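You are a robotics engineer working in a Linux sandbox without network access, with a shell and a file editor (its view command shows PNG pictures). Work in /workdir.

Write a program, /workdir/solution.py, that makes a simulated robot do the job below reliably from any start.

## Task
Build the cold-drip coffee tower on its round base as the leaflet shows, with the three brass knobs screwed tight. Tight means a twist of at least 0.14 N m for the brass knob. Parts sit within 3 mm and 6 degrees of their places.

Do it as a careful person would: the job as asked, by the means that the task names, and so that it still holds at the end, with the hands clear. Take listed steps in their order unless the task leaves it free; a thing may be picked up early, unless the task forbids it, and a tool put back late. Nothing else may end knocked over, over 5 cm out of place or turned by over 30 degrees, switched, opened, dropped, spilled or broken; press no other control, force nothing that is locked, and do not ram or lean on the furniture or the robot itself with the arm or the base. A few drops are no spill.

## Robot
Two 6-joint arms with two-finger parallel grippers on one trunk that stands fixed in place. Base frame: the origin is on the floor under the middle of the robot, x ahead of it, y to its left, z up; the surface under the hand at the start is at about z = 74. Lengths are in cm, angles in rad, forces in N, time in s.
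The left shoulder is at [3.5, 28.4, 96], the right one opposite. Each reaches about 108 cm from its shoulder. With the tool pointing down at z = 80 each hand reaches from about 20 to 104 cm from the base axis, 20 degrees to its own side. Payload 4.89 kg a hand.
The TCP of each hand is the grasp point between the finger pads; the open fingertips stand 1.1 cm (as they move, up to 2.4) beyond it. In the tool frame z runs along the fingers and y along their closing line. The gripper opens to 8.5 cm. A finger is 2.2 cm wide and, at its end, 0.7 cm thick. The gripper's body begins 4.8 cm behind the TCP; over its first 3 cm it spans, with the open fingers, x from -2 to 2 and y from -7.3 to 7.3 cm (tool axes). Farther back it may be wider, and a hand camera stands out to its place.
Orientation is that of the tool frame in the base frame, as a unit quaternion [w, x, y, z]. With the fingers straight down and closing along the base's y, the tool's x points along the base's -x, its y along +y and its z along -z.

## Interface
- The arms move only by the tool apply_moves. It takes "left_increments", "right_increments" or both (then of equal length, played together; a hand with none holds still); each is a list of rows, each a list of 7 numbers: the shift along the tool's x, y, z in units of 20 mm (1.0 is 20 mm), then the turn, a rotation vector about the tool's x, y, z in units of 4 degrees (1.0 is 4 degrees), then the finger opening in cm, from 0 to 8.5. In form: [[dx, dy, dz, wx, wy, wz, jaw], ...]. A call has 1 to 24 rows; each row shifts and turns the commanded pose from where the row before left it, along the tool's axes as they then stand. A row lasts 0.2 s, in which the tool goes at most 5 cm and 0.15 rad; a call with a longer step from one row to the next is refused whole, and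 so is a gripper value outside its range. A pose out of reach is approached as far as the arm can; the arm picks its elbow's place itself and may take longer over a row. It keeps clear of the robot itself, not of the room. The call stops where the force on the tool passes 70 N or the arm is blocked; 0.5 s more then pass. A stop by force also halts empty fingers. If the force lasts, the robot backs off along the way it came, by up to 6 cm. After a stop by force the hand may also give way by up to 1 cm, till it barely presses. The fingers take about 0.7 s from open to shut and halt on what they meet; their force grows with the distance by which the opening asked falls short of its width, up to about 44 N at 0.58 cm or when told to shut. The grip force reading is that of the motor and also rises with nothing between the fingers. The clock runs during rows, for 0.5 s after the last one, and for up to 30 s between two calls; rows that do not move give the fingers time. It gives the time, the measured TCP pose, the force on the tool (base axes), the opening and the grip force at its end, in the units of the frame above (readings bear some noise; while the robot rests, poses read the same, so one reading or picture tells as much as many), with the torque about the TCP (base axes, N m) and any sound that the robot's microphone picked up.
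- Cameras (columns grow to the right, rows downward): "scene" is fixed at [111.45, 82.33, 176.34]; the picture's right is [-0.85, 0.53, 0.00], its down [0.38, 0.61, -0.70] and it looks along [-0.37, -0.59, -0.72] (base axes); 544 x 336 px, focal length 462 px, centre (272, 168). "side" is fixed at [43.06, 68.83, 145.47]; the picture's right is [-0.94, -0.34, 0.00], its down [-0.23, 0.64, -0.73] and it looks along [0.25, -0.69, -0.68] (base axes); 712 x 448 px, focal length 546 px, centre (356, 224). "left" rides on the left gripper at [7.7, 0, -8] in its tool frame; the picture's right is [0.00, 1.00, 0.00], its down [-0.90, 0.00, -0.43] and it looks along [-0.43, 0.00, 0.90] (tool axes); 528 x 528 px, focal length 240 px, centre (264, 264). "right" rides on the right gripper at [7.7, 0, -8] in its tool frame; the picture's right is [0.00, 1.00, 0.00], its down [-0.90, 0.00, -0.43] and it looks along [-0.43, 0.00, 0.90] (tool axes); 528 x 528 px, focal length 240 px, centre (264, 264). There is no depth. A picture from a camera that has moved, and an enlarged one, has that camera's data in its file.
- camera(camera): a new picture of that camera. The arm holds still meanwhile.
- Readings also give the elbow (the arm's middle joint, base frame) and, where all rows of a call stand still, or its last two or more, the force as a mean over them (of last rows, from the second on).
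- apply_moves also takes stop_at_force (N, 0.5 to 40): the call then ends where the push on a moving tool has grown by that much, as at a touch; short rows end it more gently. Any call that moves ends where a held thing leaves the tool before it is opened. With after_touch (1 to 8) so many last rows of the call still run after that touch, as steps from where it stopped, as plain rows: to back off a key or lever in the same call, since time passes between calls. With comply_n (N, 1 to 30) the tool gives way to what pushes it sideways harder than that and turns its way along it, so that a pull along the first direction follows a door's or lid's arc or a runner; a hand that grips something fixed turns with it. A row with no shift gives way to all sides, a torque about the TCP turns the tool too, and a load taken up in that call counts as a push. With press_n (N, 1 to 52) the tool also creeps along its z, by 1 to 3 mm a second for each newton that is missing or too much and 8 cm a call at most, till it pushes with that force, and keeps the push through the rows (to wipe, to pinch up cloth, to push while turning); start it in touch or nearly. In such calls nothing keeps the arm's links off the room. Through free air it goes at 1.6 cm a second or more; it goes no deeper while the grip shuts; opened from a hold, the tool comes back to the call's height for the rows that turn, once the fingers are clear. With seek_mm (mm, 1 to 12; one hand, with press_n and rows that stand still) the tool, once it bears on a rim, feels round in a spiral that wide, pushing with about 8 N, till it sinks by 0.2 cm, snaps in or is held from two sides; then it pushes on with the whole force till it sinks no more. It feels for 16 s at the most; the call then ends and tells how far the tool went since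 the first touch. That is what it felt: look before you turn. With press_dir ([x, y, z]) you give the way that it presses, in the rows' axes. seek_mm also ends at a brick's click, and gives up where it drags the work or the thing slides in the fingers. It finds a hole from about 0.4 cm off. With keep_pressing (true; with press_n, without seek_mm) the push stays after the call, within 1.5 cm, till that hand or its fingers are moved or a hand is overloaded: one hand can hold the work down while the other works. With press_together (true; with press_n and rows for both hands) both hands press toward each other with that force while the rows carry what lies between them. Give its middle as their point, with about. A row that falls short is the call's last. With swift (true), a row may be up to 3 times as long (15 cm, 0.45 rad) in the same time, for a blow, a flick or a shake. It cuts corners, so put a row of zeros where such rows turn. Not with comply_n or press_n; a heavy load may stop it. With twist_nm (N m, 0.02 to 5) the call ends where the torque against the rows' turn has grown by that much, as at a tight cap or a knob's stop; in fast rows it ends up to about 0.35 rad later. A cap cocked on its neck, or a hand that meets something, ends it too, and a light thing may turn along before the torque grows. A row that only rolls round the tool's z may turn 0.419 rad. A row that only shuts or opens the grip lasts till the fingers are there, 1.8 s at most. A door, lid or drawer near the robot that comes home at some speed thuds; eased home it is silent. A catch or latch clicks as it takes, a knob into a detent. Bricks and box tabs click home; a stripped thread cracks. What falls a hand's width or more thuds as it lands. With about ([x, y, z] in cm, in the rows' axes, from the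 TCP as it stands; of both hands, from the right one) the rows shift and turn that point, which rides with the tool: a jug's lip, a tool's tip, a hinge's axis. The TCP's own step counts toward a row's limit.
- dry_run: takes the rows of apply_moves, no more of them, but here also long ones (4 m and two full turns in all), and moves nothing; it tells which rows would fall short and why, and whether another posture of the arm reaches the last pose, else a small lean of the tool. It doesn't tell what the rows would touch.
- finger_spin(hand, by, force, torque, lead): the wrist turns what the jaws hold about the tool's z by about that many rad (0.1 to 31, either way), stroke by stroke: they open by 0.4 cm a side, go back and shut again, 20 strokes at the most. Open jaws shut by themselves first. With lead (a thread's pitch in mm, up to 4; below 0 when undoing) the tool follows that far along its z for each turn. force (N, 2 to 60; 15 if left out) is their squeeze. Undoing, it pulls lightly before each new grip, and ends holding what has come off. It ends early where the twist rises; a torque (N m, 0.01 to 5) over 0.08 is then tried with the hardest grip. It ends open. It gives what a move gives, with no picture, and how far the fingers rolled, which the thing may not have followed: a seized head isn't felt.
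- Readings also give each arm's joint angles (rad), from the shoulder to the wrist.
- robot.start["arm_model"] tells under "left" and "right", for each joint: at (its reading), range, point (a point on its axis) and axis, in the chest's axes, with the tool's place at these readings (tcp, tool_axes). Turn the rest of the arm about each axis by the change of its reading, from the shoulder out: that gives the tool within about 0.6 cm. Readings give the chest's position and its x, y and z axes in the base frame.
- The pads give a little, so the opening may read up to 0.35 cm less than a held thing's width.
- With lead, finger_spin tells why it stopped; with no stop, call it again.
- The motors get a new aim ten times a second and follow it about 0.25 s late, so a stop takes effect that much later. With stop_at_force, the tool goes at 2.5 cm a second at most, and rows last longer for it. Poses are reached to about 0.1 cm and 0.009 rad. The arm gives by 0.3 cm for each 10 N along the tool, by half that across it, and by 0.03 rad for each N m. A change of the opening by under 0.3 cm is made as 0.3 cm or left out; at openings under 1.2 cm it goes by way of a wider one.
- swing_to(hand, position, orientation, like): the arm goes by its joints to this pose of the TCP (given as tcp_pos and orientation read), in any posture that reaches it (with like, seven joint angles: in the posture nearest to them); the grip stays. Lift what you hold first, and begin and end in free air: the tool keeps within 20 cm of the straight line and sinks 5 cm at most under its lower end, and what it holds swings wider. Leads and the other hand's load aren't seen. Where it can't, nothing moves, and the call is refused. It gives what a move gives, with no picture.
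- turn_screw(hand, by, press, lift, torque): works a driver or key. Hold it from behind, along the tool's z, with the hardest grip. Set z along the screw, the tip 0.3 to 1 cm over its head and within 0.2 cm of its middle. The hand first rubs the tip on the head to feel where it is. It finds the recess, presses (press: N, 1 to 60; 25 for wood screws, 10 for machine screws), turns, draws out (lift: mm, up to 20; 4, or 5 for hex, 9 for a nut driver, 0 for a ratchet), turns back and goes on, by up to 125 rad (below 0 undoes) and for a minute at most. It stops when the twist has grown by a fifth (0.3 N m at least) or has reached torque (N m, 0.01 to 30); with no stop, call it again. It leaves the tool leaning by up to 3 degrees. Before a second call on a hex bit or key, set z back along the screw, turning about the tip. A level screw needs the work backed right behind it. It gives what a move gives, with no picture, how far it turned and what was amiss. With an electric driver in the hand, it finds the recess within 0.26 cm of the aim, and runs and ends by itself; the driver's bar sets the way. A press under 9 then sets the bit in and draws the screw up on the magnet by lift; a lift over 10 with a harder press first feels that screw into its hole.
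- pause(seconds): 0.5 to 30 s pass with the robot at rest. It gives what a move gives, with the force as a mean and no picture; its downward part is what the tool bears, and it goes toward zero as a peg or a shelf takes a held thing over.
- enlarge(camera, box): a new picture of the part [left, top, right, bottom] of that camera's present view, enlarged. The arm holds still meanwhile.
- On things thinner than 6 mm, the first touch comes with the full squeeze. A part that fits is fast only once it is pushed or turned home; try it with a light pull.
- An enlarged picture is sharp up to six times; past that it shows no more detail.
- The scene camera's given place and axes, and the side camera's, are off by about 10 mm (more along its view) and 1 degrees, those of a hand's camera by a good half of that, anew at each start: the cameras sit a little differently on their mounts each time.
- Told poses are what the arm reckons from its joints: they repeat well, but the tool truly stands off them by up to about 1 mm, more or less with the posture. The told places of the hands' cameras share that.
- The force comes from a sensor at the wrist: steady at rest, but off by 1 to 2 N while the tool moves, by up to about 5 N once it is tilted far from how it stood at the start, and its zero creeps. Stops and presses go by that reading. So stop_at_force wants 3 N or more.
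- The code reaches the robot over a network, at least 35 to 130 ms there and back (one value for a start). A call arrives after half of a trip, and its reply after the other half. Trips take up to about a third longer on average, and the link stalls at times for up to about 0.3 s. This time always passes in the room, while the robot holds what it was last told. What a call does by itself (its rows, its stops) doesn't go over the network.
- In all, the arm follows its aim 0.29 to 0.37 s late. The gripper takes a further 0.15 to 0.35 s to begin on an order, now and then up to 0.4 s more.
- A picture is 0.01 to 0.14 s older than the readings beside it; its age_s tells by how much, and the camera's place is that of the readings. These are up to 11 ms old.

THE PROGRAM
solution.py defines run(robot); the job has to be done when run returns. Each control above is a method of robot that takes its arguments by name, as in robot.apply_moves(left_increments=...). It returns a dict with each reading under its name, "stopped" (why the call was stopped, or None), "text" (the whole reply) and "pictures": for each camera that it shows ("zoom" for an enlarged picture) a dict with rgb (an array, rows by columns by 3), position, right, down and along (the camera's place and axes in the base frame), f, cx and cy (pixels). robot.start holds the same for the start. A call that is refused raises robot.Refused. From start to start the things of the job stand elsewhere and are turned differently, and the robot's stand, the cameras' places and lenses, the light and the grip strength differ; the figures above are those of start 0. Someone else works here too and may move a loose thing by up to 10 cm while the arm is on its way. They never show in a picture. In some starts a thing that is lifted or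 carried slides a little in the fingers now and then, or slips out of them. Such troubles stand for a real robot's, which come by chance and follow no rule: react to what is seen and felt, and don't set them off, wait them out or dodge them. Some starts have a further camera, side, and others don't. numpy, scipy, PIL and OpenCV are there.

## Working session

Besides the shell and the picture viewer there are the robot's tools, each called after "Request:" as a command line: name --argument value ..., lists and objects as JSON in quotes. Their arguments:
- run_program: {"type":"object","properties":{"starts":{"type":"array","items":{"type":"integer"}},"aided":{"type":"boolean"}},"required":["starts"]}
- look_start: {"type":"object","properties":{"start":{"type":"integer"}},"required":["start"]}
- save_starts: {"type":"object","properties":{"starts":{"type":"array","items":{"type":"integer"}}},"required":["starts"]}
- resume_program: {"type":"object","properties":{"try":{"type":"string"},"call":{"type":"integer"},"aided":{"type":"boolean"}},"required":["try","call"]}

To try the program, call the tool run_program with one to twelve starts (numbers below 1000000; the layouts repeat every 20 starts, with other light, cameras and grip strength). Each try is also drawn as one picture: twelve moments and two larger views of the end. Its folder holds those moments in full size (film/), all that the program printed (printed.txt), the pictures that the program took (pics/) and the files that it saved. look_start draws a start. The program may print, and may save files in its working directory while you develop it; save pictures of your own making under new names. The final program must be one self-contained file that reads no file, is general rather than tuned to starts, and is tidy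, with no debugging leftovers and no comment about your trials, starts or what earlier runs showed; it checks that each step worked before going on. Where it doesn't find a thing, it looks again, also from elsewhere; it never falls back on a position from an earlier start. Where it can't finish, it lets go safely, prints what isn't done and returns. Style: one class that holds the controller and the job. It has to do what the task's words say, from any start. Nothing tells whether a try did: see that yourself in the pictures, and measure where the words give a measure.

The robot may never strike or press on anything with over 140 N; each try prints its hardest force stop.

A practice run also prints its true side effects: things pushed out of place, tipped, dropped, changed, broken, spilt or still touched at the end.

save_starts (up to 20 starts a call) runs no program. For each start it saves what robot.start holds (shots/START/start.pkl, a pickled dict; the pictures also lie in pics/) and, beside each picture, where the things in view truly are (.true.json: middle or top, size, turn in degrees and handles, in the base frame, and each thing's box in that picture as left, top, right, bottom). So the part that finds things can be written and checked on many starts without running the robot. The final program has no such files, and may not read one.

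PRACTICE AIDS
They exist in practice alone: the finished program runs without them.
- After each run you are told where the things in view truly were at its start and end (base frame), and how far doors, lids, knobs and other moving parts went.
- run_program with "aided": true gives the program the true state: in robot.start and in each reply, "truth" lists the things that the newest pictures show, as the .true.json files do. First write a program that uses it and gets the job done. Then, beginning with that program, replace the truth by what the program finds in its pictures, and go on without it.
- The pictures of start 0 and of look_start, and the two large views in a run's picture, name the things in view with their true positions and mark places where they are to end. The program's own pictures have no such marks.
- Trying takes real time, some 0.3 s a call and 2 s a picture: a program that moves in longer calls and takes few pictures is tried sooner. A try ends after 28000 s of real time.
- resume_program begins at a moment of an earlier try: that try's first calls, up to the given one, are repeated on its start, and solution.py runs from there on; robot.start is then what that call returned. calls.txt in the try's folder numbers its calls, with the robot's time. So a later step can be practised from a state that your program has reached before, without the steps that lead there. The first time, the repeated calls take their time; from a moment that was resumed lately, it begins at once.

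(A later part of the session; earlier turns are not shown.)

```bash
cd /workdir && cat src/40_hand.py
```

```text
# ---------------------------------------------------------------- the arms

DOWN = np.diag([-1.0, 1.0, -1.0])   # the tool's axes with the fingers down and the camera toward the robot
SIDE = {"left": 1, "right": -1}
ARM_FOOT = {hand: np.array([6.0, 42.0 * SIDE[hand], 96.0]) for hand in HANDS}
UPPER_ARM, FOREARM, WRIST_OFFSET, WRIST_LINK, HAND_LENGTH = 42.5, 39.2, 13.3, 10.0, 24.2
WIDE_OPEN = 8.5


def tip_length(gap):
    """How far the fingertips stand beyond the TCP at an opening."""
    return np.sqrt(5.75 ** 2 - (gap / 2 - 0.55) ** 2) - 3.3


def tool_axes(yaw, tilt):
    """The tool turned about the vertical, with its fingers tilted forward about their closing line."""
    return turn(Z * yaw) @ turn(-Y * tilt) @ DOWN


def heading(hand, place):
    return bearing(place - ARM_FOOT[hand])


def steering(hand, pose):
    """A tool pose as place, lean and yaw, with the yaw counted so that the wrist never passes its stop."""
    axes, ahead = pose[:3, :3] @ DOWN, heading(hand, pose[:3, 3])
    yaw = ahead + wrap(2 * np.arctan2(*Rotation.from_matrix(axes).as_quat()[2:]) - ahead)
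    return np.array([*pose[:3, 3], *turn_vector(turn(-Z * yaw) @ axes)[:2], yaw])


def between(hand, start, end, step, eased=False):
    """The poses on the straight way from start to end, at most a step apart."""
    first, change = steering(hand, start), steering(hand, end) - steering(hand, start)
    steps = max(norm(change[:3]) / step, (norm(change[3:5]) + abs(change[5])) / 0.14, 1e-3)
    shares = np.linspace(0, 1, int(np.ceil(steps * (1.5 if eased else 1.0))) + 1)
    if eased:
        shares = shares ** 2 * (3 - 2 * shares)
    return [pose_of(v[:3], turn(Z * v[5]) @ turn([v[3], v[4], 0]) @ DOWN) for v in first + shares[:, None] * change]


def detours(hand, ends):
    """Stops for a way between two poses: ever higher over them, then ever more aside and leaning as well."""
    lowest, chance = min(end[2, 3] for end in ends), np.random.default_rng(0)
    for stray, level in product(np.linspace(0, 1, 12), lowest + np.arange(0, 45, 3)):
        stops = []
        for end in ends:
            outward, (pull, aside, lean) = radial(heading(hand, end[:3, 3])), stray * chance.random(3)
            across = np.cross(outward, Z)
            shift = max(level - end[2, 3], 0) * Z - 12 * pull * outward + 24 * (aside - stray / 2) * across
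            stops += [pose_of(end[:3, 3] + shift, turn(0.5 * lean * across) @ end[:3, :3])] if shift.any() else []
        yield stops


def rows_through(poses, jaw):
    steps = [inverse(before) @ after for before, after in zip(poses, poses[1:])]
    return [[*(step[:3, 3] / 2).tolist(), *(np.degrees(turn_vector(step)) / 4).tolist(), jaw] for step in steps]


def arm_joints(hand, poses):
    """The joints from the wrist to the elbow for each tool pose, and the reach that the arm has to spare."""
    offset = SIDE[hand] * WRIST_OFFSET
    wrist = poses[:, :3, 3] - HAND_LENGTH * poses[:, :3, 2] - ARM_FOOT[hand]
    across = radial(bearing(wrist.T) + np.arcsin(np.clip(offset / norm(wrist[:, :2]), -1, 1)) + np.pi / 2)
    link = wrist - WRIST_LINK * unit(np.cross(poses[:, :3, 2], across))
    end = link + offset * across
    span = norm(end)[:, None]
    along = (UPPER_ARM ** 2 - FOREARM ** 2 + span ** 2) / (2 * span)
    elbow = along * unit(end) + np.sqrt(np.maximum(UPPER_ARM ** 2 - along ** 2, 0)) * np.cross(unit(end), across)
    return ARM_FOOT[hand] + np.stack([wrist, link, end, elbow], 1), UPPER_ARM + FOREARM - span[:, 0]


def spare_reach(hand, poses):
    return arm_joints(hand, np.reshape(poses, (-1, 4, 4)))[1]


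def hand_balls(gap):
    """Balls (x, y, z, radius) that fill the gripper and its camera, in the tool's frame."""
    tip, knuckle = tip_length(gap), 4.3 + gap / WIDE_OPEN
    half = [(x, gap / 2 + 0.65, tip - z, 0.65) for x in (-0.45, 0.45) for z in (0.65, 1.6, 2.6, 3.6)]
    half += [(0, gap / 2 + 1.4, tip - 5.0, 1.6), (0, knuckle, -6.3, 2.0), (0, knuckle, -8.5, 2.0), (0, 1.5, -6.9, 2.1)]
    middle = [(8.15, 0, -9.4, 2.5), (4.8, 0, -11, 2.0), (-4.1, 0, -9.7, 2.2)]
    middle += [(0, 0, -z, 4.2) for z in (11, 15, 19.5, 24, 27)]
    return np.vstack([half, np.multiply(half, (1, -1, 1, 1)), middle])


def arm_balls(hand, poses, gap, load=()):
    """The middles (poses x balls x 3) and radii of balls that fill an arm; load holds points in the tool's frame."""
    poses = np.reshape(poses, (-1, 4, 4))
    balls = np.vstack([hand_balls(gap), *([*point, 0.2] for point in load)])
    middles = [balls[:, :3] @ poses[:, :3, :3].transpose(0, 2, 1) + poses[:, None, :3, 3]]
    joints = arm_joints(hand, poses)[0]
    for index, shares in enumerate(((0.5, 1.0, 1.3), (0.4, 0.8, 1.15), np.linspace(0.1, 1, 8))):
        middles.append(joints[:, index, None] + np.array(shares)[:, None] * np.diff(joints, axis=1)[:, index, None])
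    middles = np.hstack(middles)
    return middles, np.append(balls[:, 3], np.full(middles.shape[1] - len(balls), 4.8))


def clearance(middles, radii, things, other_arm):
    """For each pose of an arm, the least gap between its balls and things, the table or the other arm."""
    gaps = np.where(radii > 1, middles[..., 2] - TABLE, np.inf)
    for thing in things:
        near = norm(middles - thing.pose[:3, 3]) < thing.form.radius + thing.form.height + 10
        gaps[near] = np.minimum(gaps[near], -depth_in(thing.form, carry(inverse(thing.pose), middles[near])))
    large = other_arm[1] > 1
    apart = cdist(middles.reshape(-1, 3), other_arm[0][0, large]) - other_arm[1][large] - 3.0
    return (np.minimum(gaps, apart.min(1).reshape(gaps.shape)) - radii).min(1)


# ---------------------------------------------------------------- the leaflet

def hold(width, floor, depth, side=0.0):
    """A grip from above: how wide the part is there, how low on it a fingertip may reach, how far the tips
    reach past the middle of the grip, and how far that middle lies from the part's axis."""
    return Record(width=width, floor=floor, depth=depth, side=side)


SHELF_HOLD = hold(5.87, 0.2, 0.6, side=5.01)    # one finger in the middle hole and one on the rim
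HOLDS = {
    "coaster": hold(5.8, 0.42, 0.35), "carafe": hold(5.7, 4.6, 1.3), "funnel": hold(5.6, 0.95, 0.4),
    "long post": hold(2.0, 10.7, 1.5), "middle shelf": SHELF_HOLD, "brew cylinder": hold(4.55, 5.8, 1.3),
    "basket": hold(5.0, 4.8, 1.3), "shower disk": hold(5.0, 0.87, 0.36), "short post": hold(2.0, 8.0, 1.3),
    "top shelf": SHELF_HOLD, "knob": hold(2.06, 0.3, 0.5), "flask": hold(5.75, 7.3, 1.3),
    "valve stem": hold(1.2, 10.9, 1.1), "flask lid": hold(5.7, 0.92, 0.45),
}


def step_of(name, support, seat, catches, socket=None, home=0.25):
    """A part goes with its foot at the height seat over its support's. On its way down it can catch at the
    heights catches over that seat; below the height home it is in."""
    return Record(name=name, support=support, seat=seat, catches=catches, socket=socket, home=home)


STEPS = [
    step_of("coaster", "base", 2.0, [0.4]),
    step_of("carafe", "base", 3.2, [0.1]),
    step_of("funnel", "carafe", 6.5, [0.8]),
    *(step_of("long post", "base", 1.3, [1.1], angle) for angle in socket_angles(3)),
    step_of("middle shelf", "long post", 13.6, [1.1]),
    step_of("brew cylinder", "middle shelf", -2.17, [3.55]),
    step_of("basket", "brew cylinder", 3.0, [5.5]),
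    step_of("shower disk", "basket", 5.97, [0.75]),
    *(step_of("short post", "middle shelf", 0.3, [1.1], angle + np.pi / 3) for angle in socket_angles(3)),
    step_of("top shelf", "short post", 10.6, [2.5, 1.0]),
    *(step_of("knob", "top shelf", 1.4, [1.05], angle, home=0.85) for angle in socket_angles(3)),
    step_of("flask", "top shelf", -0.75, [2.15]),
    step_of("valve stem", "flask", 0.4, [9.6, 3.5]),
    step_of("flask lid", "flask", 9.2, [4.4, 0.8]),
]


def grip_pose(name, spin, tilt, side=1):
    """The tool's pose in a part's frame when it holds the part."""
    grip = HOLDS[name]
    middle = side * grip.side * Y + (grip.floor + grip.depth * np.cos(tilt) + 1.1 * np.sin(abs(tilt))) * Z
    return upright(0 * Z, spin) @ pose_of(middle, tool_axes(0, tilt)) @ pose_of((grip.depth - tip_length(grip.width)) * Z)


def hover_height(name):
    """How far over its grip the hand is clear of a part."""
    return SHAPES[name].height - HOLDS[name].floor + 2.0


def symmetry(form):
    """How many ways round a part fits its place; 0 for any way."""
    return form.sockets or 4 * bool(form.squares)


def opening(name):
    """The opening with which the fingers come down round a part."""
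    return min(HOLDS[name].width + (1.6 if HOLDS[name].side else 2.2), WIDE_OPEN)


def carry_height(step):
    """How far over its seat a part is brought in from the side."""
    return step.catches[0] + 2.0


def in_rack(name):
    return any(name == kind for kind, _ in RACK)


def seat_on(tower, step):
    """The pose in which a step's part is to end, as its supports stand in a tower."""
    supports = [part.pose for part in tower if part.name == step.support]
    if len(supports) > 1:
        return through(SOCKET_RADIUS * radial(socket_angles(3)), [carry(pose, step.seat * Z) for pose in supports])
    if step.socket is None:
        return supports[0] @ pose_of(step.seat * Z)
    return supports[0] @ upright(step.seat * Z + SOCKET_RADIUS * radial(step.socket), step.socket)


def finished(tower):
    """A tower with all the parts that it still lacks."""
    tower = list(tower)
    for step in STEPS[len(tower) - 1:]:
        tower.append(part_at(step.name, seat_on(tower, step)))
    return tower
```

```bash
cd /workdir && sed -n 1,330p src/50_builder.py
```

```text
# ---------------------------------------------------------------- the job

SURE = 0.3                                      # the trust from which a sighting counts
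MARGIN = 2.5                                    # kept from everything on the way
SURVEYS = ((57, 0), (64, -8), (48, 6))          # x and y of the rows of views over the table
TILTS = np.radians([0, 8, 16, -16, 24, 32, -32, 40])
STANDING = (0.4, 0.4, 0.01, 1e-4, 1e-4, 0.05)   # priors for fit
IN_TOWER = (0.3, 0.3, 0.1, 1e-4, 1e-4, 0.02)
LOOSE = (0.3, 0.3, 0.3, 0.04, 0.04, 0.04)
FIXED = (1e-4,) * 6
AROUND = [0 * Z, 0 * Z, *(radius * radial(angle + 9 * radius)   # where a part that catches is tried
                          for radius, count in ((0.07, 6), (0.14, 8), (0.22, 10)) for angle in socket_angles(count))]
WATCH_YAW = {"left": -1.3, "right": 1.3}
THREAD_PITCH = 0.1
TIGHT = 0.2                                     # N m, for the knobs


def pose_in(picture):
    axes = np.array([picture["right"], picture["down"], picture["along"]]).T
    return pose_of(picture["position"], Rotation.from_matrix(axes).as_matrix())


def ball_round(middle, radius):
    return middle + radius * np.vstack([np.eye(3), -np.eye(3)])


def viewpoint(hand, target, yaw, elevation, distance):
    """The tool pose from which a hand's camera faces a target; lower, if the arm cannot reach that."""
    for elevation in np.arange(elevation, 0, -0.05):
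        axes = tool_axes(yaw, np.pi / 2 - CAMERA_PITCH - elevation)
        eye = target - distance * (np.cos(elevation) * radial(yaw) - np.sin(elevation) * Z)
        pose = pose_of(eye - axes @ CAMERA_PLACE, axes)
        if spare_reach(hand, pose)[0] > 1.5:
            break
    return pose


def standing(part):
    """A part of the tower with its prior and that prior's frame, for a joint fit."""
    return part, IN_TOWER, part.pose


def grades(hand, poses, rise, gap, things, other_arm, margin):
    """How good tool poses are, each with the pose that lies rise above it; below zero they will not do."""
    poses = np.array(poses)
    above = np.array([shifted(pose, rise * Z) for pose in poses])
    room = np.minimum(*(clearance(*arm_balls(hand, p, gap), things, other_arm) for p in (poses, above)))
    reach = np.minimum(spare_reach(hand, poses), spare_reach(hand, above))
    twist = np.abs([steering(hand, pose)[5] - 0.7 * heading(hand, pose[:3, 3]) for pose in poses])
    fault = np.min([room - margin, reach - 1.0, 2.0 - twist], 0)
    return np.where(fault < 0, fault, 12 + 1.5 * np.minimum(room, 1.8) + 0.4 * np.minimum(reach, 4) - twist)


class TowerBuilder:
    """Finds the parts with the hand cameras and sets them one by one: one hand works, the other watches.

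    A step that goes wrong raises RuntimeError; the builder then takes stock and goes on from what it finds.
    """

    def __init__(self, robot):
        self.robot, self.reading = robot, robot.start
        self.aim = {hand: self.tool(hand) for hand in HANDS}
        self.jaw = dict.fromkeys(HANDS, WIDE_OPEN)
        self.held = dict.fromkeys(HANDS)
        self.mount = dict.fromkeys(HANDS, np.eye(4))
        self.table_tint, self.clutter = {}, None
        self.middle = np.mean([self.aim[hand][1, 3] for hand in HANDS])
        self.tower, self.loose, self.rack, self.lost = [], [], [], []

    def things(self):
        return self.tower + self.loose + self.rack

    def steps_left(self):
        return STEPS[max(len(self.tower) - 1, 0):]

    def over_tower(self, pose):
        return norm(pose[:2, 3] - self.tower[0].pose[:2, 3]) < SHAPES["base"].radius

    # ------------------------------------------------------------ moving

    def tool(self, hand):
        w, *vector = self.reading[hand + "_orientation"]
        return pose_of(self.reading[hand + "_tcp_pos"], Rotation.from_quat([*vector, w]).as_matrix())

    def gap(self, hand):
        return min(self.reading[hand + "_finger_gap"], WIDE_OPEN)

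    def balls(self, hand):
        return arm_balls(hand, self.tool(hand), self.gap(hand))

    def play(self, hand, poses, **options):
        """Takes a hand through poses, the first of which is its present aim; tells whether nothing stopped it."""
        rows = rows_through([*poses, poses[-1]], self.jaw[hand])
        for first in range(0, len(rows), 24):
            self.reading = self.robot.apply_moves(**{hand + "_increments": rows[first:first + 24]}, **options)
            if self.reading["stopped"]:
                break
        self.aim[hand] = self.tool(hand) if self.reading["stopped"] or "press_n" in options else poses[-1]
        part = self.held[hand]
        if part and self.gap(hand) < HOLDS[part.name].width - 0.6:
            part.pose, self.held[hand] = self.tool(hand) @ part.in_tool, None
            self.lost.append(part)
            raise RuntimeError(f"the {part.name} slipped out of the fingers")
        return not self.reading["stopped"]

    def move(self, hand, *goals):
        """Moves a hand through free air on straight legs."""
        poses = [self.aim[hand]]
        for goal in goals:
            poses += between(hand, poses[-1], goal, 4.5, eased=True)[1:]
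        if not self.play(hand, poses):
            raise RuntimeError(f"the {hand} arm was stopped on its way ({self.reading['stopped']})")
        miss = inverse(self.tool(hand)) @ self.aim[hand]
        if norm(miss[:3, 3]) > 0.15 or norm(turn_vector(miss)) > 0.012:
            self.aim[hand] = self.tool(hand)

    def rise(self, hand, height):
        """Lifts a hand straight up, no further than its arm reaches."""
        while height > 0.5 and spare_reach(hand, shifted(self.aim[hand], height * Z))[0] < 0.2:
            height -= 0.5
        self.move(hand, shifted(self.aim[hand], height * Z))

    def feel_down(self, hand, depth, step, force):
        """Lowers a hand by depth, or till it touches something; tells whether it went all the way."""
        poses = between(hand, self.aim[hand], shifted(self.aim[hand], -depth * Z), step)
        return self.play(hand, poses, stop_at_force=force)

    def press(self, hand, force):
        down = (-Z @ self.aim[hand][:3, :3]).tolist()
        self.play(hand, [self.aim[hand]] * 5, press_n=force, press_dir=down)

    def steer(self, hand, goal):
        """Brings the held part to a pose, and makes up for what the arm then misses it by."""
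        in_tool = self.held[hand].in_tool
        self.move(hand, goal @ inverse(in_tool))
        for _ in range(3):
            miss = (goal - self.tool(hand) @ in_tool)[:3, 3]
            if norm(miss[:2]) > 0.035:
                self.play(hand, [self.aim[hand], shifted(self.aim[hand], 0.8 * miss)])

    def set_jaw(self, hand, gap):
        self.jaw[hand] = float(min(gap, WIDE_OPEN))
        self.play(hand, [self.aim[hand]])

    def travel(self, hand, goal):
        """Takes a hand to a pose by the lowest way that keeps well clear of everything."""
        part, ends, ways = self.held[hand], (self.aim[hand], goal), []
        load = carry(part.in_tool, part.form.edges[::9, :3]) if part else ()
        gap = max(self.gap(hand), self.jaw[hand])
        for vias in detours(hand, ends):
            stops = [ends[0], *vias, goal]
            poses = np.array([p for a, b in zip(stops, stops[1:]) for p in between(hand, a, b, 2.0)])
            gaps = clearance(*arm_balls(hand, poses, gap, load), self.things(), self.balls(OTHER[hand]))
            wanted = np.min([gaps[i] - 0.1 + 0.25 * norm(poses[:, :3, 3] - poses[i, :3, 3]) for i in (0, -1)], 0)
            reach = spare_reach(hand, poses)
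            slack = min((gaps - np.minimum(wanted, MARGIN)).min(), 3 * (reach.min() - min(1.0, reach[0], reach[-1])))
            ways.append((slack, stops[1:]))
            if slack >= 0:
                break
        slack, stops = max(ways, key=lambda way: way[0])
        if slack < -1.5:
            raise RuntimeError(f"there is no clear way for the {hand} hand")
        self.move(hand, *stops)

    def rest(self, hands=HANDS):
        """Takes empty hands well away from the tower, each to its own side."""
        for hand in hands:
            if not self.held[hand]:
                self.travel(hand, pose_of((55, self.middle + 36 * SIDE[hand], TABLE + 42), DOWN))

    def watch_pose(self, hand, height):
        target = np.array([*self.tower[0].pose[:2, 3], height])
        above = max(14.0, TABLE + 29 - height)
        return viewpoint(hand, target, WATCH_YAW[hand], np.arctan2(above, 33), np.hypot(above, 33))

    def watch(self, hand, height):
        """Puts a hand out of the way, at its own side, where its camera faces the tower at a height."""
        pose = self.watch_pose(hand, height)
        if norm(pose[:3, 3] - self.aim[hand][:3, 3]) > 3:
            self.jaw[hand] = WIDE_OPEN
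            self.travel(hand, pose)

    # ------------------------------------------------------------ looking

    def look(self, hand, points=None, box=(0, 0, PICTURE_SIZE, PICTURE_SIZE)):
        """A view from a hand's camera, enlarged to take in points or a box of its picture."""
        if points is not None:
            eye = Record(pose=self.tool(hand) @ CAMERA @ self.mount[hand], f=FOCAL_LENGTH, middle=PICTURE_SIZE / 2)
            pixels = np.clip(project(eye, points), 0, PICTURE_SIZE)
            size = int(np.clip(np.ptp(pixels, axis=0).max(), PICTURE_SIZE / 6, PICTURE_SIZE))
            corner = np.clip((pixels.min(0) + pixels.max(0) - size) // 2, 0, PICTURE_SIZE - size)
            box = (*corner, *(corner + size))
        picture = self.robot.enlarge(camera=hand, box=[int(edge) for edge in box])["pictures"]["zoom"]
        return Record(hand=hand, image=colour_planes(picture["rgb"]), told=pose_in(picture),
                      pose=pose_in(picture) @ self.mount[hand], f=picture["f"],
                      middle=np.array([picture["cx"], picture["cy"]]), tool=self.tool(hand), gap=self.gap(hand),
                      other_arm=self.balls(OTHER[hand]), table=self.table_tint.get(hand))

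    def look_at(self, hand, parts, border):
        points = np.vstack([carry(part.pose, part.form.edges[:, :3]) for part in parts])
        return self.look(hand, np.vstack([points + nudge for nudge in ball_round(0, border)]))

    def survey(self, x, y):
        """Views of the whole table from high above, in a row across it."""
        def station(hand, offset):
            poses = [pose_of((x - back, self.middle + y + offset, TABLE + 51), tool_axes(0, 0.14)) for back in range(20)]
            return next((pose for pose in poses if spare_reach(hand, pose)[0] > 1.5), poses[-1])

        views = []
        self.jaw = dict.fromkeys(HANDS, WIDE_OPEN)
        self.travel("left", station("left", 38))
        for hand, offsets in (("right", (-12, -30, -48)), ("left", (38, 22, 6))):
            for offset in offsets:
                self.travel(hand, station(hand, offset))
                views.append(self.look(hand, box=(110, 0, 418, 308)))
            tint = self.table_tint.setdefault(hand, table_tint(views[-3:]))
            for view in views[-3:]:
                view.table = tint
        return views

    def whole_table(self):
        return level_grid((70, self.middle - 5), (38, 72))

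    def find_base(self):
        """Finds the base and calibrates both hand cameras on it; returns the views of the table."""
        for x, y in SURVEYS:
            views = self.survey(x, y)
            rough = {hand: sightings_of([view for view in views if view.hand == hand], "base", self.whole_table(), TABLE, 3)
                     for hand in HANDS}
            if all(found and found[0][0] > SURE for found in rough.values()):
                bases = [self.calibrate(hand, rough[hand][0][1], views) for hand in HANDS]
                if all(base.trust > 0.6 for base in bases) and norm(bases[0].pose[:3, 3] - bases[1].pose[:3, 3]) < 0.6:
                    self.tower = bases[1:]
                    self.clutter = clutter_map(views, self.whole_table())
                    return views
        raise RuntimeError("the base was not found")

    def calibrate(self, hand, rough, survey):
        top = np.array([*rough[:2, 3], TABLE + SHAPES["base"].height])
        views = showing([view for view in survey if view.hand == hand], SHAPES["base"], rough)
        for yaw, elevation, distance in ((-1.3, 1.12, 32), (0, 0.8, 36), (0, 1.33, 32), (1.3, 1.12, 32)):
            self.travel(hand, viewpoint(hand, top, heading(hand, top) + yaw * SIDE[hand], elevation, distance))
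            views.append(self.look(hand, top + 10.5 * radial(socket_angles(12))))
        self.middle = top[1]
        self.rest([hand])
        self.mount[hand], pose, quality = fit_mount(views, rough)
        for view in survey:
            view.pose = view.told @ self.mount[view.hand]
        return part_at("base", upright([*pose[:2, 3], TABLE], yaw_of(pose)), quality)

    def missing(self):
        """The parts of the steps to come whose places are not known."""
        names = [step.name for step in self.steps_left()]
        for part in self.loose:
            names.remove(part.name)
        return names

    def is_free(self, part):
        rim = carry(part.pose, (part.form.radius - 0.6) * radial(socket_angles(12)) + part.form.height / 2 * Z)
        return all(norm(rim[:, :2] - thing.pose[:2, 3]).min() > thing.form.radius / (1.42 if thing.form.squares else 1)
                   for thing in self.things() if thing.name != "rack" or not in_rack(part.name))

    def identify(self, views, grid):
        """Notes the missing parts that views show in a grid; returns doubtful sightings of the rest."""
        names = set(self.missing())
        found = [part_at(name, pose, trust) for name in names if not in_rack(name)
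                 for trust, pose in sightings_of(views, name, grid, TABLE, 3 if "shelf" in name else 6)]
        if any(map(in_rack, names)) and not self.rack:
            blocks, parts = rack_parts(views, grid)
            found += parts
            self.rack = blocks if parts[0].trust > SURE + 0.1 else []
        doubtful = []
        for part in sorted(found, key=lambda part: -part.trust):
            if part.name in self.missing() and self.is_free(part):
                again = any(lost.name == part.name and norm(lost.pose[:3, 3] - part.pose[:3, 3]) < 1 for lost in self.lost)
                sure = bool(self.rack) if in_rack(part.name) else part.trust > SURE + 0.2 * again
                (self.loose if sure else doubtful).append(part)
        return doubtful

    def look_near(self, place, radius):
        """Looks at a patch of the table from two sides and notes the missing parts in it."""
        hand, views = "left" if place[1] > self.middle else "right", []
        target = np.array([*place[:2], TABLE + 4])
        self.watch(OTHER[hand], TABLE + 20)
        self.jaw[hand] = WIDE_OPEN
        for yaw in (-0.5, 0.5):
            self.travel(hand, viewpoint(hand, target, heading(hand, target) + yaw, 1.15, 46))
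            views.append(self.look(hand, ball_round(target, radius + 3)))
        self.identify(views, level_grid(place[:2], (radius, radius)))

    def search(self, views):
        """Notes the missing parts in views of the whole table, with a closer look at the doubtful ones."""
        doubtful = self.identify(views, self.whole_table())
        for _ in range(3):
            for name in dict.fromkeys(self.missing()):
                part = next((part for part in doubtful if part.name == name and self.is_free(part)), None)
                if part and name in self.missing():
                    doubtful = without(doubtful, part)
                    self.look_near(part.pose[:3, 3], 20 if in_rack(name) else part.form.radius + 6)

    def find_parts(self, views=None):
        """Looks till all parts of the steps to come are found: from several places, and under the shelves."""
        for x, y in SURVEYS:
            if self.missing():
                self.search(views or self.survey(x, y))
            for shelf in [part for part in self.loose if part.form.sockets and part.pose[2, 3] > TABLE + 0.4]:
                if any(SHAPES[name].height < 2.5 and not SHAPES[name].sockets for name in self.missing()):
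                    place = shelf.pose[:3, 3]
                    self.relocate(shelf)
                    self.look_near(place, 12)
            views = None

    def refit(self, hand, part):
        """Takes a close look at a loose part; tells whether it is still there."""
        prior = (0.4, 0.4, 0.1, 0.02, 0.02, 0.05) if part.form.sockets else STANDING
        pose, part.trust = fit([self.look_at(hand, [part], 1.5)], part.form, part.pose, prior,
                               screens=without(self.things(), part))
        if part.trust > SURE:
            part.pose = pose
        return part.trust > SURE

    def find_tower(self):
        """Finds the base again, with all that stands on it."""
        base, views = self.tower[0], []
        for hand in (hand for hand in HANDS if not self.held[hand]):
            self.watch(hand, TABLE + 12)
            views.append(self.look(hand, ball_round(base.pose[:3, 3], 18)))
        for trust, pose in sightings_of(views, "base", level_grid(base.pose[:2, 3], (12, 12)), TABLE, 2)[:1]:
```

```bash
cd /workdir && sed -n 330,660p src/50_builder.py
```

```text
        for trust, pose in sightings_of(views, "base", level_grid(base.pose[:2, 3], (12, 12)), TABLE, 2)[:1]:
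            if trust > SURE:
                yaw = yaw_of(base.pose) + wrap(yaw_of(pose) - yaw_of(base.pose), 2 * np.pi / 3)
                move = upright([*pose[:2, 3], TABLE], yaw) @ inverse(base.pose)
                for part in self.tower:
                    part.pose = move @ part.pose

    def sight(self, hand, part, step):
        """Views of a part and its supports from both hands, made to agree on the supports."""
        supports = [thing for thing in self.tower if thing.name == step.support]
        views = [self.look_at(h, [part, *supports], 1.2) for h in (hand, OTHER[hand])]
        fit_jointly(*views, [standing(support) for support in supports], [*self.tower, part])
        if np.mean([support.trust for support in supports]) < SURE:
            raise RuntimeError(f"the {step.support} is not where it stood")
        return views, supports

    def measure(self, hand, step, widely):
        """Finds how the held part sits in the fingers, and where its supports stand."""
        part, tool = self.held[hand], self.tool(hand)
        part.pose = tool @ part.in_tool
        views, supports = self.sight(hand, part, step)
        pads = tool @ pose_of((tip_length(self.gap(hand)) - HOLDS[part.name].depth) * Z)
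        prior = (0.3, 0.06, 0.3, 0.02, 0.03, 0.03) if part.form.sockets else (0.3, 0.06, 0.3, 0.005, 0.03, 0.005)
        if widely:
            poses = [fit(views, part.form, pose, prior, (0.25, 0.15, 0.1), pads, self.tower)[0]
                     for pose in (part.pose, *slid_poses(views, part, pads, self.tower, 3))]
            merits = [np.prod([fit([view], part.form, pose, FIXED, (0.1,), pads, self.tower)[1] for view in views])
                      for pose in poses]
            part.pose = poses[np.argmax(merits) if max(merits) > 1.1 * merits[0] else 0]
        fit_jointly(*views, [(part, prior, pads), *map(standing, supports)], [*self.tower, part], (0.2, 0.15, 0.1, 0.1))
        part.in_tool = inverse(tool) @ part.pose

    def check(self, hand, part, step):
        """Looks at a part that was let go; returns how it is off its seat."""
        views, supports = self.sight(hand, part, step)
        middle = pose_of(carry(part.pose, part.form.height / 2 * Z))
        fit_jointly(*views, [(part, LOOSE, middle), *map(standing, supports)], [*self.tower, part])
        return inverse(seat_on(self.tower, step)) @ part.pose

    # ------------------------------------------------------------ planning

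    def plan(self, part, goal, rise, things, tilts=TILTS, margin=0.25):
        """Chooses the hand, the grip and the way round that take a part to a goal, coming from rise above it."""
        grip, plans = HOLDS[part.name], []
        spins = socket_angles(4 if part.form.squares else 18)
        turns = socket_angles(symmetry(part.form) or 18)
        for tilt, hand in product(tilts, HANDS):
            if any(plan.grade > 15.7 - 10 * abs(tilt) for plan in plans):
                break
            watcher = arm_balls(OTHER[hand], self.watch_pose(OTHER[hand], goal[2, 3]), WIDE_OPEN)
            around = (without(things, part), watcher)
            grips = [grip_pose(part.name, spin, tilt, side) for spin in spins for side in (1, -1)[:1 + bool(grip.side)]]
            picks = grades(hand, [part.pose @ g for g in grips], hover_height(part.name), opening(part.name), *around, margin)
            for index in np.argsort(-picks)[:6 if symmetry(part.form) else 1]:
                ends = [goal @ upright(0 * Z, angle) for angle in turns]
                tools = np.array([end @ grips[index] for end in ends])
                places = grades(hand, tools, rise, grip.width + 1.0, *around, 0.15)
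                places += (places > 0) * 2.5 * np.abs(tools[:, :3, 1] @ radial(WATCH_YAW[OTHER[hand]]))
                worst = min(picks[index], places.max())
                grade = worst if worst < 0 else (picks[index] + places.max()) / 2 - 10 * abs(tilt)
                plans.append(Record(grade=grade, hand=hand, part=part, grip=grips[index], goal=ends[places.argmax()]))
        return max(plans, key=lambda plan: plan.grade)

    def plan_step(self, part, index, margin=0.25):
        """The plan for a part as that of a step, with things as they will stand by then."""
        step, tower = STEPS[index], finished(self.tower)[:index + 1]
        later = [thing for thing in self.loose if any(thing.name == other.name for other in STEPS[index:])]
        for tilts in (TILTS[:1], TILTS[1:2]) if step.name == "knob" else (TILTS,):
            plan = self.plan(part, seat_on(tower, step), carry_height(step), tower + later + self.rack, tilts, margin)
            if plan.grade >= 0:
                break
        return plan

    def turn_of(self, part):
        """The index of the last step that needs a part of its kind."""
        return max(index for index, step in enumerate(STEPS) if step.name == part.name)

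    def free_spots(self, part):
        """Places on the bare table, well away from everything, where a part could stand; the best first."""
        grid, radius = self.whole_table(), part.form.radius
        score = 1 - 30 * ring_mean(self.clutter, 0, radius + 1.5) - 1.5 * ring_mean(self.clutter, 0, 12)
        score -= 0.006 * norm(grid[..., :2] - part.pose[:2, 3]) + (np.abs(grid[..., 1] - self.middle) > 56)
        for thing in self.things():
            score -= norm(grid[..., :2] - thing.pose[:2, 3]) < thing.form.radius + radius + 2.5
        return [upright(place + TABLE * Z) for place in peaks(score, grid, 16, 5.0)]

    def relocate(self, part):
        """Moves a loose part to a free place from which it can be taken when its turn comes."""
        for spot in self.free_spots(part):
            plan = self.plan(part, spot, 3.0, self.things())
            origin, part.pose = part.pose, plan.goal
            fine = plan.grade >= 0 and self.plan_step(part, self.turn_of(part), margin=1.0).grade >= 0
            part.pose = origin
            if fine:
                self.watch(OTHER[plan.hand], spot[2, 3])
                self.pick(plan)
                self.set_down(plan.hand, plan.goal)
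                return True
        return False

    def make_room(self):
        """Moves aside each part that the tower would put out of the hands' reach before its turn."""
        for part in list(self.loose):
            near = norm(part.pose[:2, 3] - self.tower[0].pose[:2, 3]) < part.form.radius + 22
            if near and not in_rack(part.name) and self.plan_step(part, self.turn_of(part), margin=0.7).grade < 0:
                self.relocate(part)

    # ------------------------------------------------------------ handling

    def pick(self, plan, lift=4.0):
        hand, part = plan.hand, plan.part
        height = hover_height(part.name)
        self.jaw[hand] = opening(part.name)
        self.travel(hand, shifted(part.pose @ plan.grip, height * Z))
        there = self.refit(hand, part)
        if there:
            self.move(hand, shifted(part.pose @ plan.grip, height * Z))
            there = self.feel_down(hand, height, 0.5, 6.0) and self.refit(hand, part)
        self.loose = without(self.loose, part)
        if there and norm((part.pose @ plan.grip - self.tool(hand))[:3, 3]) < 0.6:
            self.move(hand, part.pose @ plan.grip)
            self.set_jaw(hand, 0.0)
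            if abs(self.gap(hand) - HOLDS[part.name].width) < 0.4:
                part.in_tool, part.origin, self.held[hand] = inverse(plan.grip), part.pose, part
                self.rise(hand, lift)
                return
        self.lost.append(part)
        raise RuntimeError(f"the {part.name} was not where it had been seen")

    def let_go(self, hand, part):
        self.held[hand] = None
        self.set_jaw(hand, HOLDS[part.name].width + 1.0)
        self.rise(hand, hover_height(part.name))

    def set_down(self, hand, goal):
        """Stands the held part on the table or in the rack."""
        part = self.held[hand]
        self.travel(hand, shifted(goal @ inverse(part.in_tool), 3.5 * Z))
        for offset in AROUND[1:]:
            self.steer(hand, shifted(goal, offset + 3.0 * Z))
            self.feel_down(hand, 3.8, 0.2, 4.0)
            if not in_rack(part.name) or (self.tool(hand) @ part.in_tool - goal)[2, 3] < 0.6:
                break
        part.pose = goal
        self.let_go(hand, part)
        if not self.refit(hand, part):
            self.lost.append(part)
            raise RuntimeError(f"the {part.name} did not stay where it was set down")
        self.loose.append(part)

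    def over(self, hand, step, height):
        """The pose upright over its seat that is nearest to the held part's."""
        part, goal = self.held[hand], shifted(seat_on(self.tower, step), height * Z)
        off = yaw_of(inverse(goal) @ self.tool(hand) @ part.in_tool)
        return goal @ upright(0 * Z, off - wrap(off, 2 * np.pi / symmetry(part.form)) if symmetry(part.form) else off)

    def over_seat(self, hand, step):
        return (self.tool(hand) @ self.held[hand].in_tool - seat_on(self.tower, step))[2, 3]

    def align(self, hand, step, height, widely):
        """Brings the held part upright over its seat, by sight."""
        for _ in range(4):
            self.measure(hand, step, widely)
            goal = self.over(hand, step, height)
            error, widely = inverse(self.held[hand].pose) @ goal, False
            if norm(error[:3, 3]) < 0.4 and norm(turn_vector(error)) < 0.02:
                return
            self.move(hand, goal @ inverse(self.held[hand].in_tool))

    def enter(self, hand, step, level):
        """Eases the held part past a level at which it can catch; if it does, tries round about."""
        for count, offset in enumerate(AROUND):
            if count == 0 or count % 7 == 1:
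                self.align(hand, step, level + 0.7, widely=count > 0 or level == step.catches[0])
            self.steer(hand, shifted(self.over(hand, step, level + 0.3), offset))
            if self.feel_down(hand, 0.9, 0.06, 5.0) or self.over_seat(hand, step) < step.home:
                return
            self.rise(hand, 0.5)
        raise RuntimeError(f"the {step.name} would not enter its seat")

    def insert(self, hand, step, goal):
        """Brings the held part over its seat, lowers it in, and pushes it home if it sticks."""
        self.travel(hand, shifted(goal @ inverse(self.held[hand].in_tool), carry_height(step) * Z))
        for level in step.catches:
            if self.over_seat(hand, step) > level + 0.9 and level != step.catches[0]:
                self.feel_down(hand, self.over_seat(hand, step) - level - 0.7, 0.3, 5.0)
            self.enter(hand, step, level)
        if self.over_seat(hand, step) > step.home - 0.1:
            self.feel_down(hand, self.over_seat(hand, step) + 0.4, 0.15, 5.0)
        for force, height in ((12.0, step.home - 0.1), (25.0, step.home)):
            if self.over_seat(hand, step) > height:
                self.press(hand, force)
        if self.over_seat(hand, step) > step.home:
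            raise RuntimeError(f"the {step.name} would not go home")

    def lift_out(self, hand):
        """Lifts the held part clear of the tower."""
        step = self.steps_left()[0]
        if self.over_tower(self.tool(hand)):
            self.rise(hand, max(carry_height(step) - self.over_seat(hand, step), 0.5))

    def screw(self, hand, step, grip):
        """Runs the held knob down its stud in long strokes of the wrist, then tightens it."""
        seat, height = seat_on(self.tower, step)[:3, 3], self.over_seat(hand, step)
        self.held[hand], first = None, steering(hand, self.aim[hand])[5]
        yaws = heading(hand, seat) + np.linspace(2.6, -2.6, 14 if grip[2, 2] < -0.9999 else 38)
        spin = steering(hand, grip)[5]
        stroke = [upright(seat, yaw - spin) @ grip for yaw in yaws]
        stroke = [pose for pose in stroke if spare_reach(hand, shifted(pose, height * Z))[0] > 0.6]
        sweep = (len(stroke) - 1) * (yaws[0] - yaws[1])
        start = inverse(pose_of(seat)) @ self.aim[hand]
        poses = [upright(seat - 0.08 * Z, -angle) @ start for angle in np.arange(0, min(2.5, sweep / 2, first - yaws[-1]), 0.14)]
        self.jaw[hand] = HOLDS["knob"].width - 0.2
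        self.play(hand, [self.aim[hand]] * 2 + poses, twist_nm=0.1)
        for _ in range(int(70 / sweep)):
            level = [shifted(pose, height * Z) for pose in stroke]
            self.jaw[hand] = HOLDS["knob"].width + 1.0
            here = np.argmin([norm(turn_vector(inverse(pose) @ self.aim[hand])) for pose in level])
            self.play(hand, [self.aim[hand], *between(hand, self.aim[hand], level[here], 1.0), *level[:here][::-1]])
            height = max(height - THREAD_PITCH * sweep / (2 * np.pi), -0.05)
            self.jaw[hand] = HOLDS["knob"].width - 0.2
            if not self.play(hand, [level[0]] * 2 + [shifted(pose, height * Z) for pose in stroke], twist_nm=0.1):
                break
        self.set_jaw(hand, HOLDS["knob"].width + 1.0)
        self.move(hand, shifted(stroke[len(stroke) // 2], height * Z))
        for _ in range(3):
            self.reading = self.robot.finger_spin(hand=hand, by=12.0, force=15.0, torque=TIGHT, lead=10 * THREAD_PITCH)
            self.aim[hand] = self.tool(hand)
            if "torque" in (self.reading["stopped"] or ""):
                return
        raise RuntimeError("the knob would not get tight")

    def do(self, step):
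        """Takes a step's part to its place in the tower."""
        index = len(self.tower) - 1
        plans = [self.plan_step(part, index) for part in self.loose if part.name == step.name]
        if not plans:
            raise RuntimeError(f"the {step.name} was not found")
        plan = max(plans, key=lambda plan: plan.grade)
        hand, part = plan.hand, plan.part
        if plan.grade < 0:
            if in_rack(part.name) or not self.relocate(part):
                raise RuntimeError(f"neither hand can take the {step.name} to its place")
            return
        self.watch(OTHER[hand], plan.goal[2, 3])
        if part.form.sockets:
            self.jaw[hand] = WIDE_OPEN
            self.travel(hand, shifted(plan.goal @ plan.grip, carry_height(step) * Z))
            posts = self.tower[-3:]
            view = self.look_at(hand, posts, 0.8)
            for post in posts:
                pose, trust = fit([view], post.form, post.pose, STANDING, (0.3, 0.2, 0.15, 0.1), screens=without(self.tower, post))
                post.pose = pose if trust > SURE else post.pose
        self.pick(plan, carry_height(step) if self.over_tower(part.pose) else 4.0)
        try:
            self.insert(hand, step, plan.goal)
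        except RuntimeError:
            if not self.held[hand]:
                raise
            self.lift_out(hand)
            self.find_tower()
            self.watch(OTHER[hand], plan.goal[2, 3])
            self.insert(hand, step, self.over(hand, step, 0.0))
        part.pose = seat_on(self.tower, step)
        if step.name == "knob":
            self.screw(hand, step, plan.grip)
        self.let_go(hand, part)
        error = self.check(hand, part, step)
        if part.trust < SURE:
            self.lost.append(part)
            raise RuntimeError(f"the {part.name} is not in its place")
        if norm(error[:3, 3]) > 0.3 or lean_of(error) > 0.07:
            self.loose.append(part)
            raise RuntimeError(f"the {part.name} does not sit right")
        part.pose = upright(part.pose[:3, 3], yaw_of(part.pose))
        self.tower.append(part)

    # ------------------------------------------------------------ the whole

    def free_hands(self):
        """Puts what a hand holds back where it came from, and lifts the hands clear."""
        for hand, part in self.held.items():
            if part:
                self.lift_out(hand)
                self.set_down(hand, part.origin)
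            elif self.jaw[hand] < WIDE_OPEN:
                self.set_jaw(hand, max(self.gap(hand) + 1.0, 3.0))
                self.rise(hand, 5.0)

    def take_stock(self):
        """Frees the hands, and finds the tower and what has gone astray."""
        self.free_hands()
        self.find_tower()
        for part in self.lost[-1:]:
            if part.name in self.missing():
                self.look_near(part.pose[:3, 3], 13 + part.form.radius)

    def build(self, views):
        troubles, settled = [], views is None
        while self.steps_left():
            try:
                if not settled:
                    if troubles:
                        self.take_stock()
                    self.find_parts(None if troubles else views)
                    self.make_room()
                    settled = True
                self.do(self.steps_left()[0])
            except RuntimeError as trouble:
                troubles, settled = [*troubles, len(self.tower)], False
                if troubles.count(len(self.tower)) > 4:
                    raise
                print(f"Looking again: {trouble}.")

    def run(self):
        for stage in (lambda: self.build(self.find_base()), self.free_hands, self.rest):
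            try:
                stage()
            except (RuntimeError, self.robot.Refused) as trouble:
                print(f"Stopped: {trouble}.")
        names = [step.name for step in self.steps_left()]
        print(f"Not built in: {', '.join(names)}." if names else "The tower is built and its knobs are tight.")


def run(robot):
    TowerBuilder(robot).run()
```

```bash
cd /workdir && ls runs | tail -12; grep -a -n "== " runs/017_start298/log.txt | tail -8; awk '/== knob/{f=1} f' runs/017_start298/log.txt | head -70 | cut -c1-190
```

```text
015_start290
015_start291
015_start292
015_start293
015_start294
016_start291
017_start295
017_start296
017_start297
017_start298
017_start299
017_start300
191:== short post #289 t479 left grade 16.6 pick [54.1 20.2 86.3] lean [0. 0.] yaw -80 goal [67.  -4.  89.3] yaw 9
208:== short post #311 t516 left grade 15.1 pick [52.9 26.1 86.5] lean [ 0. -8.] yaw 10 goal [77.1 -7.9 89.3] yaw -51
228:== top shelf #337 t564 right grade 17.2 pick [ 80.8 -27.6  78.4] lean [-10.  -4.] yaw -25 goal [73.2 -3.  99.9] yaw 9
249:== knob #369 t619 left grade 15.7 pick [75.4 11.3 76.7] lean [-0. -0.] yaw -60 goal [ 75.3   2.7 101.1] yaw -11
255:== knob #384 t641 left grade 16.4 pick [69.8 16.4 76.7] lean [-0. -0.] yaw -20 goal [ 76.1   2.4 101.1] yaw -20
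276:== knob #461 t1033 left grade 16.4 pick [91.1 23.  76.7] lean [0. 0.] yaw 0 goal [ 76.    2.4 101.3] yaw -18
434:== knob #780 t1477 left grade 16.4 pick [90.9 23.1 76.7] lean [-0.  0.] yaw 0 goal [ 75.7   2.3 101.3] yaw -15
586:== knob #1088 t1928 left grade 16.4 pick [90.8 23.1 76.7] lean [-0.  0.] yaw 0 goal [ 75.8   2.6 101.3] yaw -15
== knob #369 t619 left grade 15.7 pick [75.4 11.3 76.7] lean [-0. -0.] yaw -60 goal [ 75.3   2.7 101.1] yaw -11
      fit knob [371] q0.01 d[ 0.   0.1 -0. ] r[-0.  0. -0.]
Looking again: the knob was not where it had been seen.
STOCK at 371 Looking again: the knob was not where it had been seen.
tower moved [-0.07 -0.02  0.03]
identify [381, 383] knob[69.8 16.4]0.75 MISSING [] []
== knob #384 t641 left grade 16.4 pick [69.8 16.4 76.7] lean [-0. -0.] yaw -20 goal [ 76.1   2.4 101.1] yaw -20
      fit knob [386] q0.91 d[0.37 0.38 0.  ] r[ 0. -0.  0.]
      fit knob [389] q0.93 d[ 0.37 -0.11  0.  ] r[-0. -0.  0.]
      gap 2.09 F[-0.3, 0.0, 1.6]
      joint top shelf [394, 395] q0.82 d[1.34 0.23 1.57] r[0.  0.  0.2] 
      joint knob [394, 395] q0.74 d[ 0.25 -0.06 -0.35] r[-0.1 -0.1  0. ] 0.82
    SLID hand knob q0.74 mm[ 3.8  0.  -4.5] r[0.  6.5 0. ]
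      joint top shelf [397, 398] q0.82 d[-0.03 -0.05 -0.17] r[ 0.  0. -0.] 
      joint knob [397, 398] q0.75 d[ 0.55 -0.06 -0.37] r[-0.  -0.1 -0. ] 0.82
         hand knob q0.75 mm[-0.5  0.1  0.4] r[-0.  -0.1  0. ]
   #402 apply_ {'stop_at_force': 5.0} z104.18 F[0.2, 0.4, 2.8] gap2.03 stopped in row 16  
      over seat 0.53 
   #405 apply_ {'twist_nm': 0.1} z104.42 F[-0.4, -0.1, 0.3] gap1.88  heard: thud
   #433 finger {'hand': 'left', 'by': 12.0, 'force': 15.0, 'torque': 0.2, 'lead': 1.0} z104.12 F[-0.5, 0.3, 0.7] gap1.28  fingers rolled: 10.507 | strokes: 10
   #434 finger {'hand': 'left', 'by': 12.0, 'force': 15.0, 'torque': 0.2, 'lead': 1.0} z104.11 F[0.1, 0.4, 0.8] gap1.28  fingers rolled: 12.008 | strokes: 5
   #435 finger {'hand': 'left', 'by': 12.0, 'force': 15.0, 'torque': 0.2, 'lead': 1.0} z104.19 F[-0.9, -0.2, 1.0] gap1.28  fingers rolled: 9.355 | strokes: 10
Looking again: the knob would not get tight.
STOCK at 435 Looking again: the knob would not get tight.
tower moved [ 0.02 -0.02  0.  ]
identify [445, 447]  MISSING ['knob'] [('knob', array([89., 22.]), np.float64(0.16)), ('knob', array([77., 20.]), np.float64(0.08)), ('knob', array([71., 21.]), np.float64(0.07))]
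identify [450, 452, 454, 456, 458, 460] knob[91.1 23. ]0.31 MISSING [] []
== knob #461 t1033 left grade 16.4 pick [91.1 23.  76.7] lean [0. 0.] yaw 0 goal [ 76.    2.4 101.3] yaw -18
      fit knob [463] q0.63 d[-0.37  1.43  0.  ] r[-0. -0.  0.]
      fit knob [466] q0.69 d[-0.21 -0.38 -0.  ] r[-0.  0.  0.]
      gap 2.09 F[0.0, 0.1, 1.5]
      joint top shelf [471, 472] q0.85 d[0.34 0.52 0.24] r[0.  0.  0.3] 
      joint knob [471, 472] q0.81 d[ 0.43  0.03 -1.5 ] r[-0.  -0.1 -0. ] 0.85
    SLID hand knob q0.81 mm[ 3.1  0.2 -3.9] r[0.  0.7 0. ]
      joint top shelf [474, 475] q0.86 d[ 0.28  0.2  -0.25] r[0.  0.  0.1] 
      joint knob [474, 475] q0.73 d[ 0.49  0.02 -0.38] r[-0.  -0.1 -0. ] 0.86
         hand knob q0.73 mm[-0.5  0.2  0.4] r[ 0.  -0.1  0. ]
   #480 apply_ {'stop_at_force': 5.0} z104.86 F[-0.3, 0.6, 1.3] gap2.09 stopped in row 8 ( 
      over seat 1.17 CAUGHT knob
      joint top shelf [482, 483] q0.86 d[ 0.01 -0.16  0.01] r[ 0.   0.  -0.1] 
      joint knob [482, 483] q0.78 d[-0.07  0.05 -0.01] r[ 0.   0.1 -0. ] 0.86
         hand knob q0.78 mm[ 0.2  0.1 -0.5] r[ 0.  -1.9  0. ]
      joint top shelf [485, 486] q0.87 d[ 0.05 -0.11  0.05] r[ 0.  0. -0.] 
      joint knob [485, 486] q0.79 d[ 0.22 -0.11 -0.32] r[0.  0.1 0. ] 0.87
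         hand knob q0.79 mm[-0.2 -0.   0.3] r[ 0.   0.1 -0. ]
   #491 apply_ {'stop_at_force': 5.0} z104.80 F[-0.5, 0.0, 1.3] gap2.09 stopped in row 10  
      over seat 1.11 CAUGHT knob
   #494 apply_ {'stop_at_force': 5.0} z104.81 F[0.0, 0.3, 1.7] gap2.09 stopped in row 10  
      over seat 1.12 CAUGHT knob
   #497 apply_ {'stop_at_force': 5.0} z104.81 F[-0.6, 0.4, 1.5] gap2.09 stopped in row 10  
      over seat 1.12 CAUGHT knob
   #500 apply_ {'stop_at_force': 5.0} z104.79 F[-0.2, -0.2, 1.8] gap2.09 stopped in row 10  
      over seat 1.10 CAUGHT knob
   #503 apply_ {'stop_at_force': 5.0} z104.78 F[0.0, 0.2, 1.6] gap2.09 stopped in row 10  
      over seat 1.09 CAUGHT knob
   #509 apply_ {'stop_at_force': 5.0} z104.76 F[-0.2, 0.7, 2.3] gap2.09 stopped in row 11  
      over seat 1.07 CAUGHT knob
   #515 apply_ {'stop_at_force': 5.0} z104.77 F[-0.4, -0.1, 1.8] gap2.09 stopped in row 11  
      over seat 1.08 CAUGHT knob
      joint top shelf [517, 518] q0.87 d[-0.5  -0.03 -0.05] r[0. 0. 0.] 
      joint knob [517, 518] q0.80 d[-0.08 -0.02  0.09] r[0.  0.1 0. ] 0.87
         hand knob q0.80 mm[ 0.2 -0.1 -0.3] r[-0.   0.2 -0. ]
   #523 apply_ {'stop_at_force': 5.0} z104.77 F[-0.4, -0.6, 2.0] gap2.09 stopped in row 11  
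      over seat 1.10 CAUGHT knob
   #526 apply_ {'stop_at_force': 5.0} z104.76 F[0.3, 0.0, 2.2] gap2.09 stopped in row 10  
      over seat 1.10 CAUGHT knob
   #530 apply_ {'stop_at_force': 5.0} z104.76 F[-0.5, 0.0, 1.4] gap2.09 stopped in row 10  
      over seat 1.10 CAUGHT knob
   #536 apply_ {'stop_at_force': 5.0} z104.76 F[-0.2, 0.4, 2.1] gap2.09 stopped in row 9 ( 
      over seat 1.09 CAUGHT knob
```

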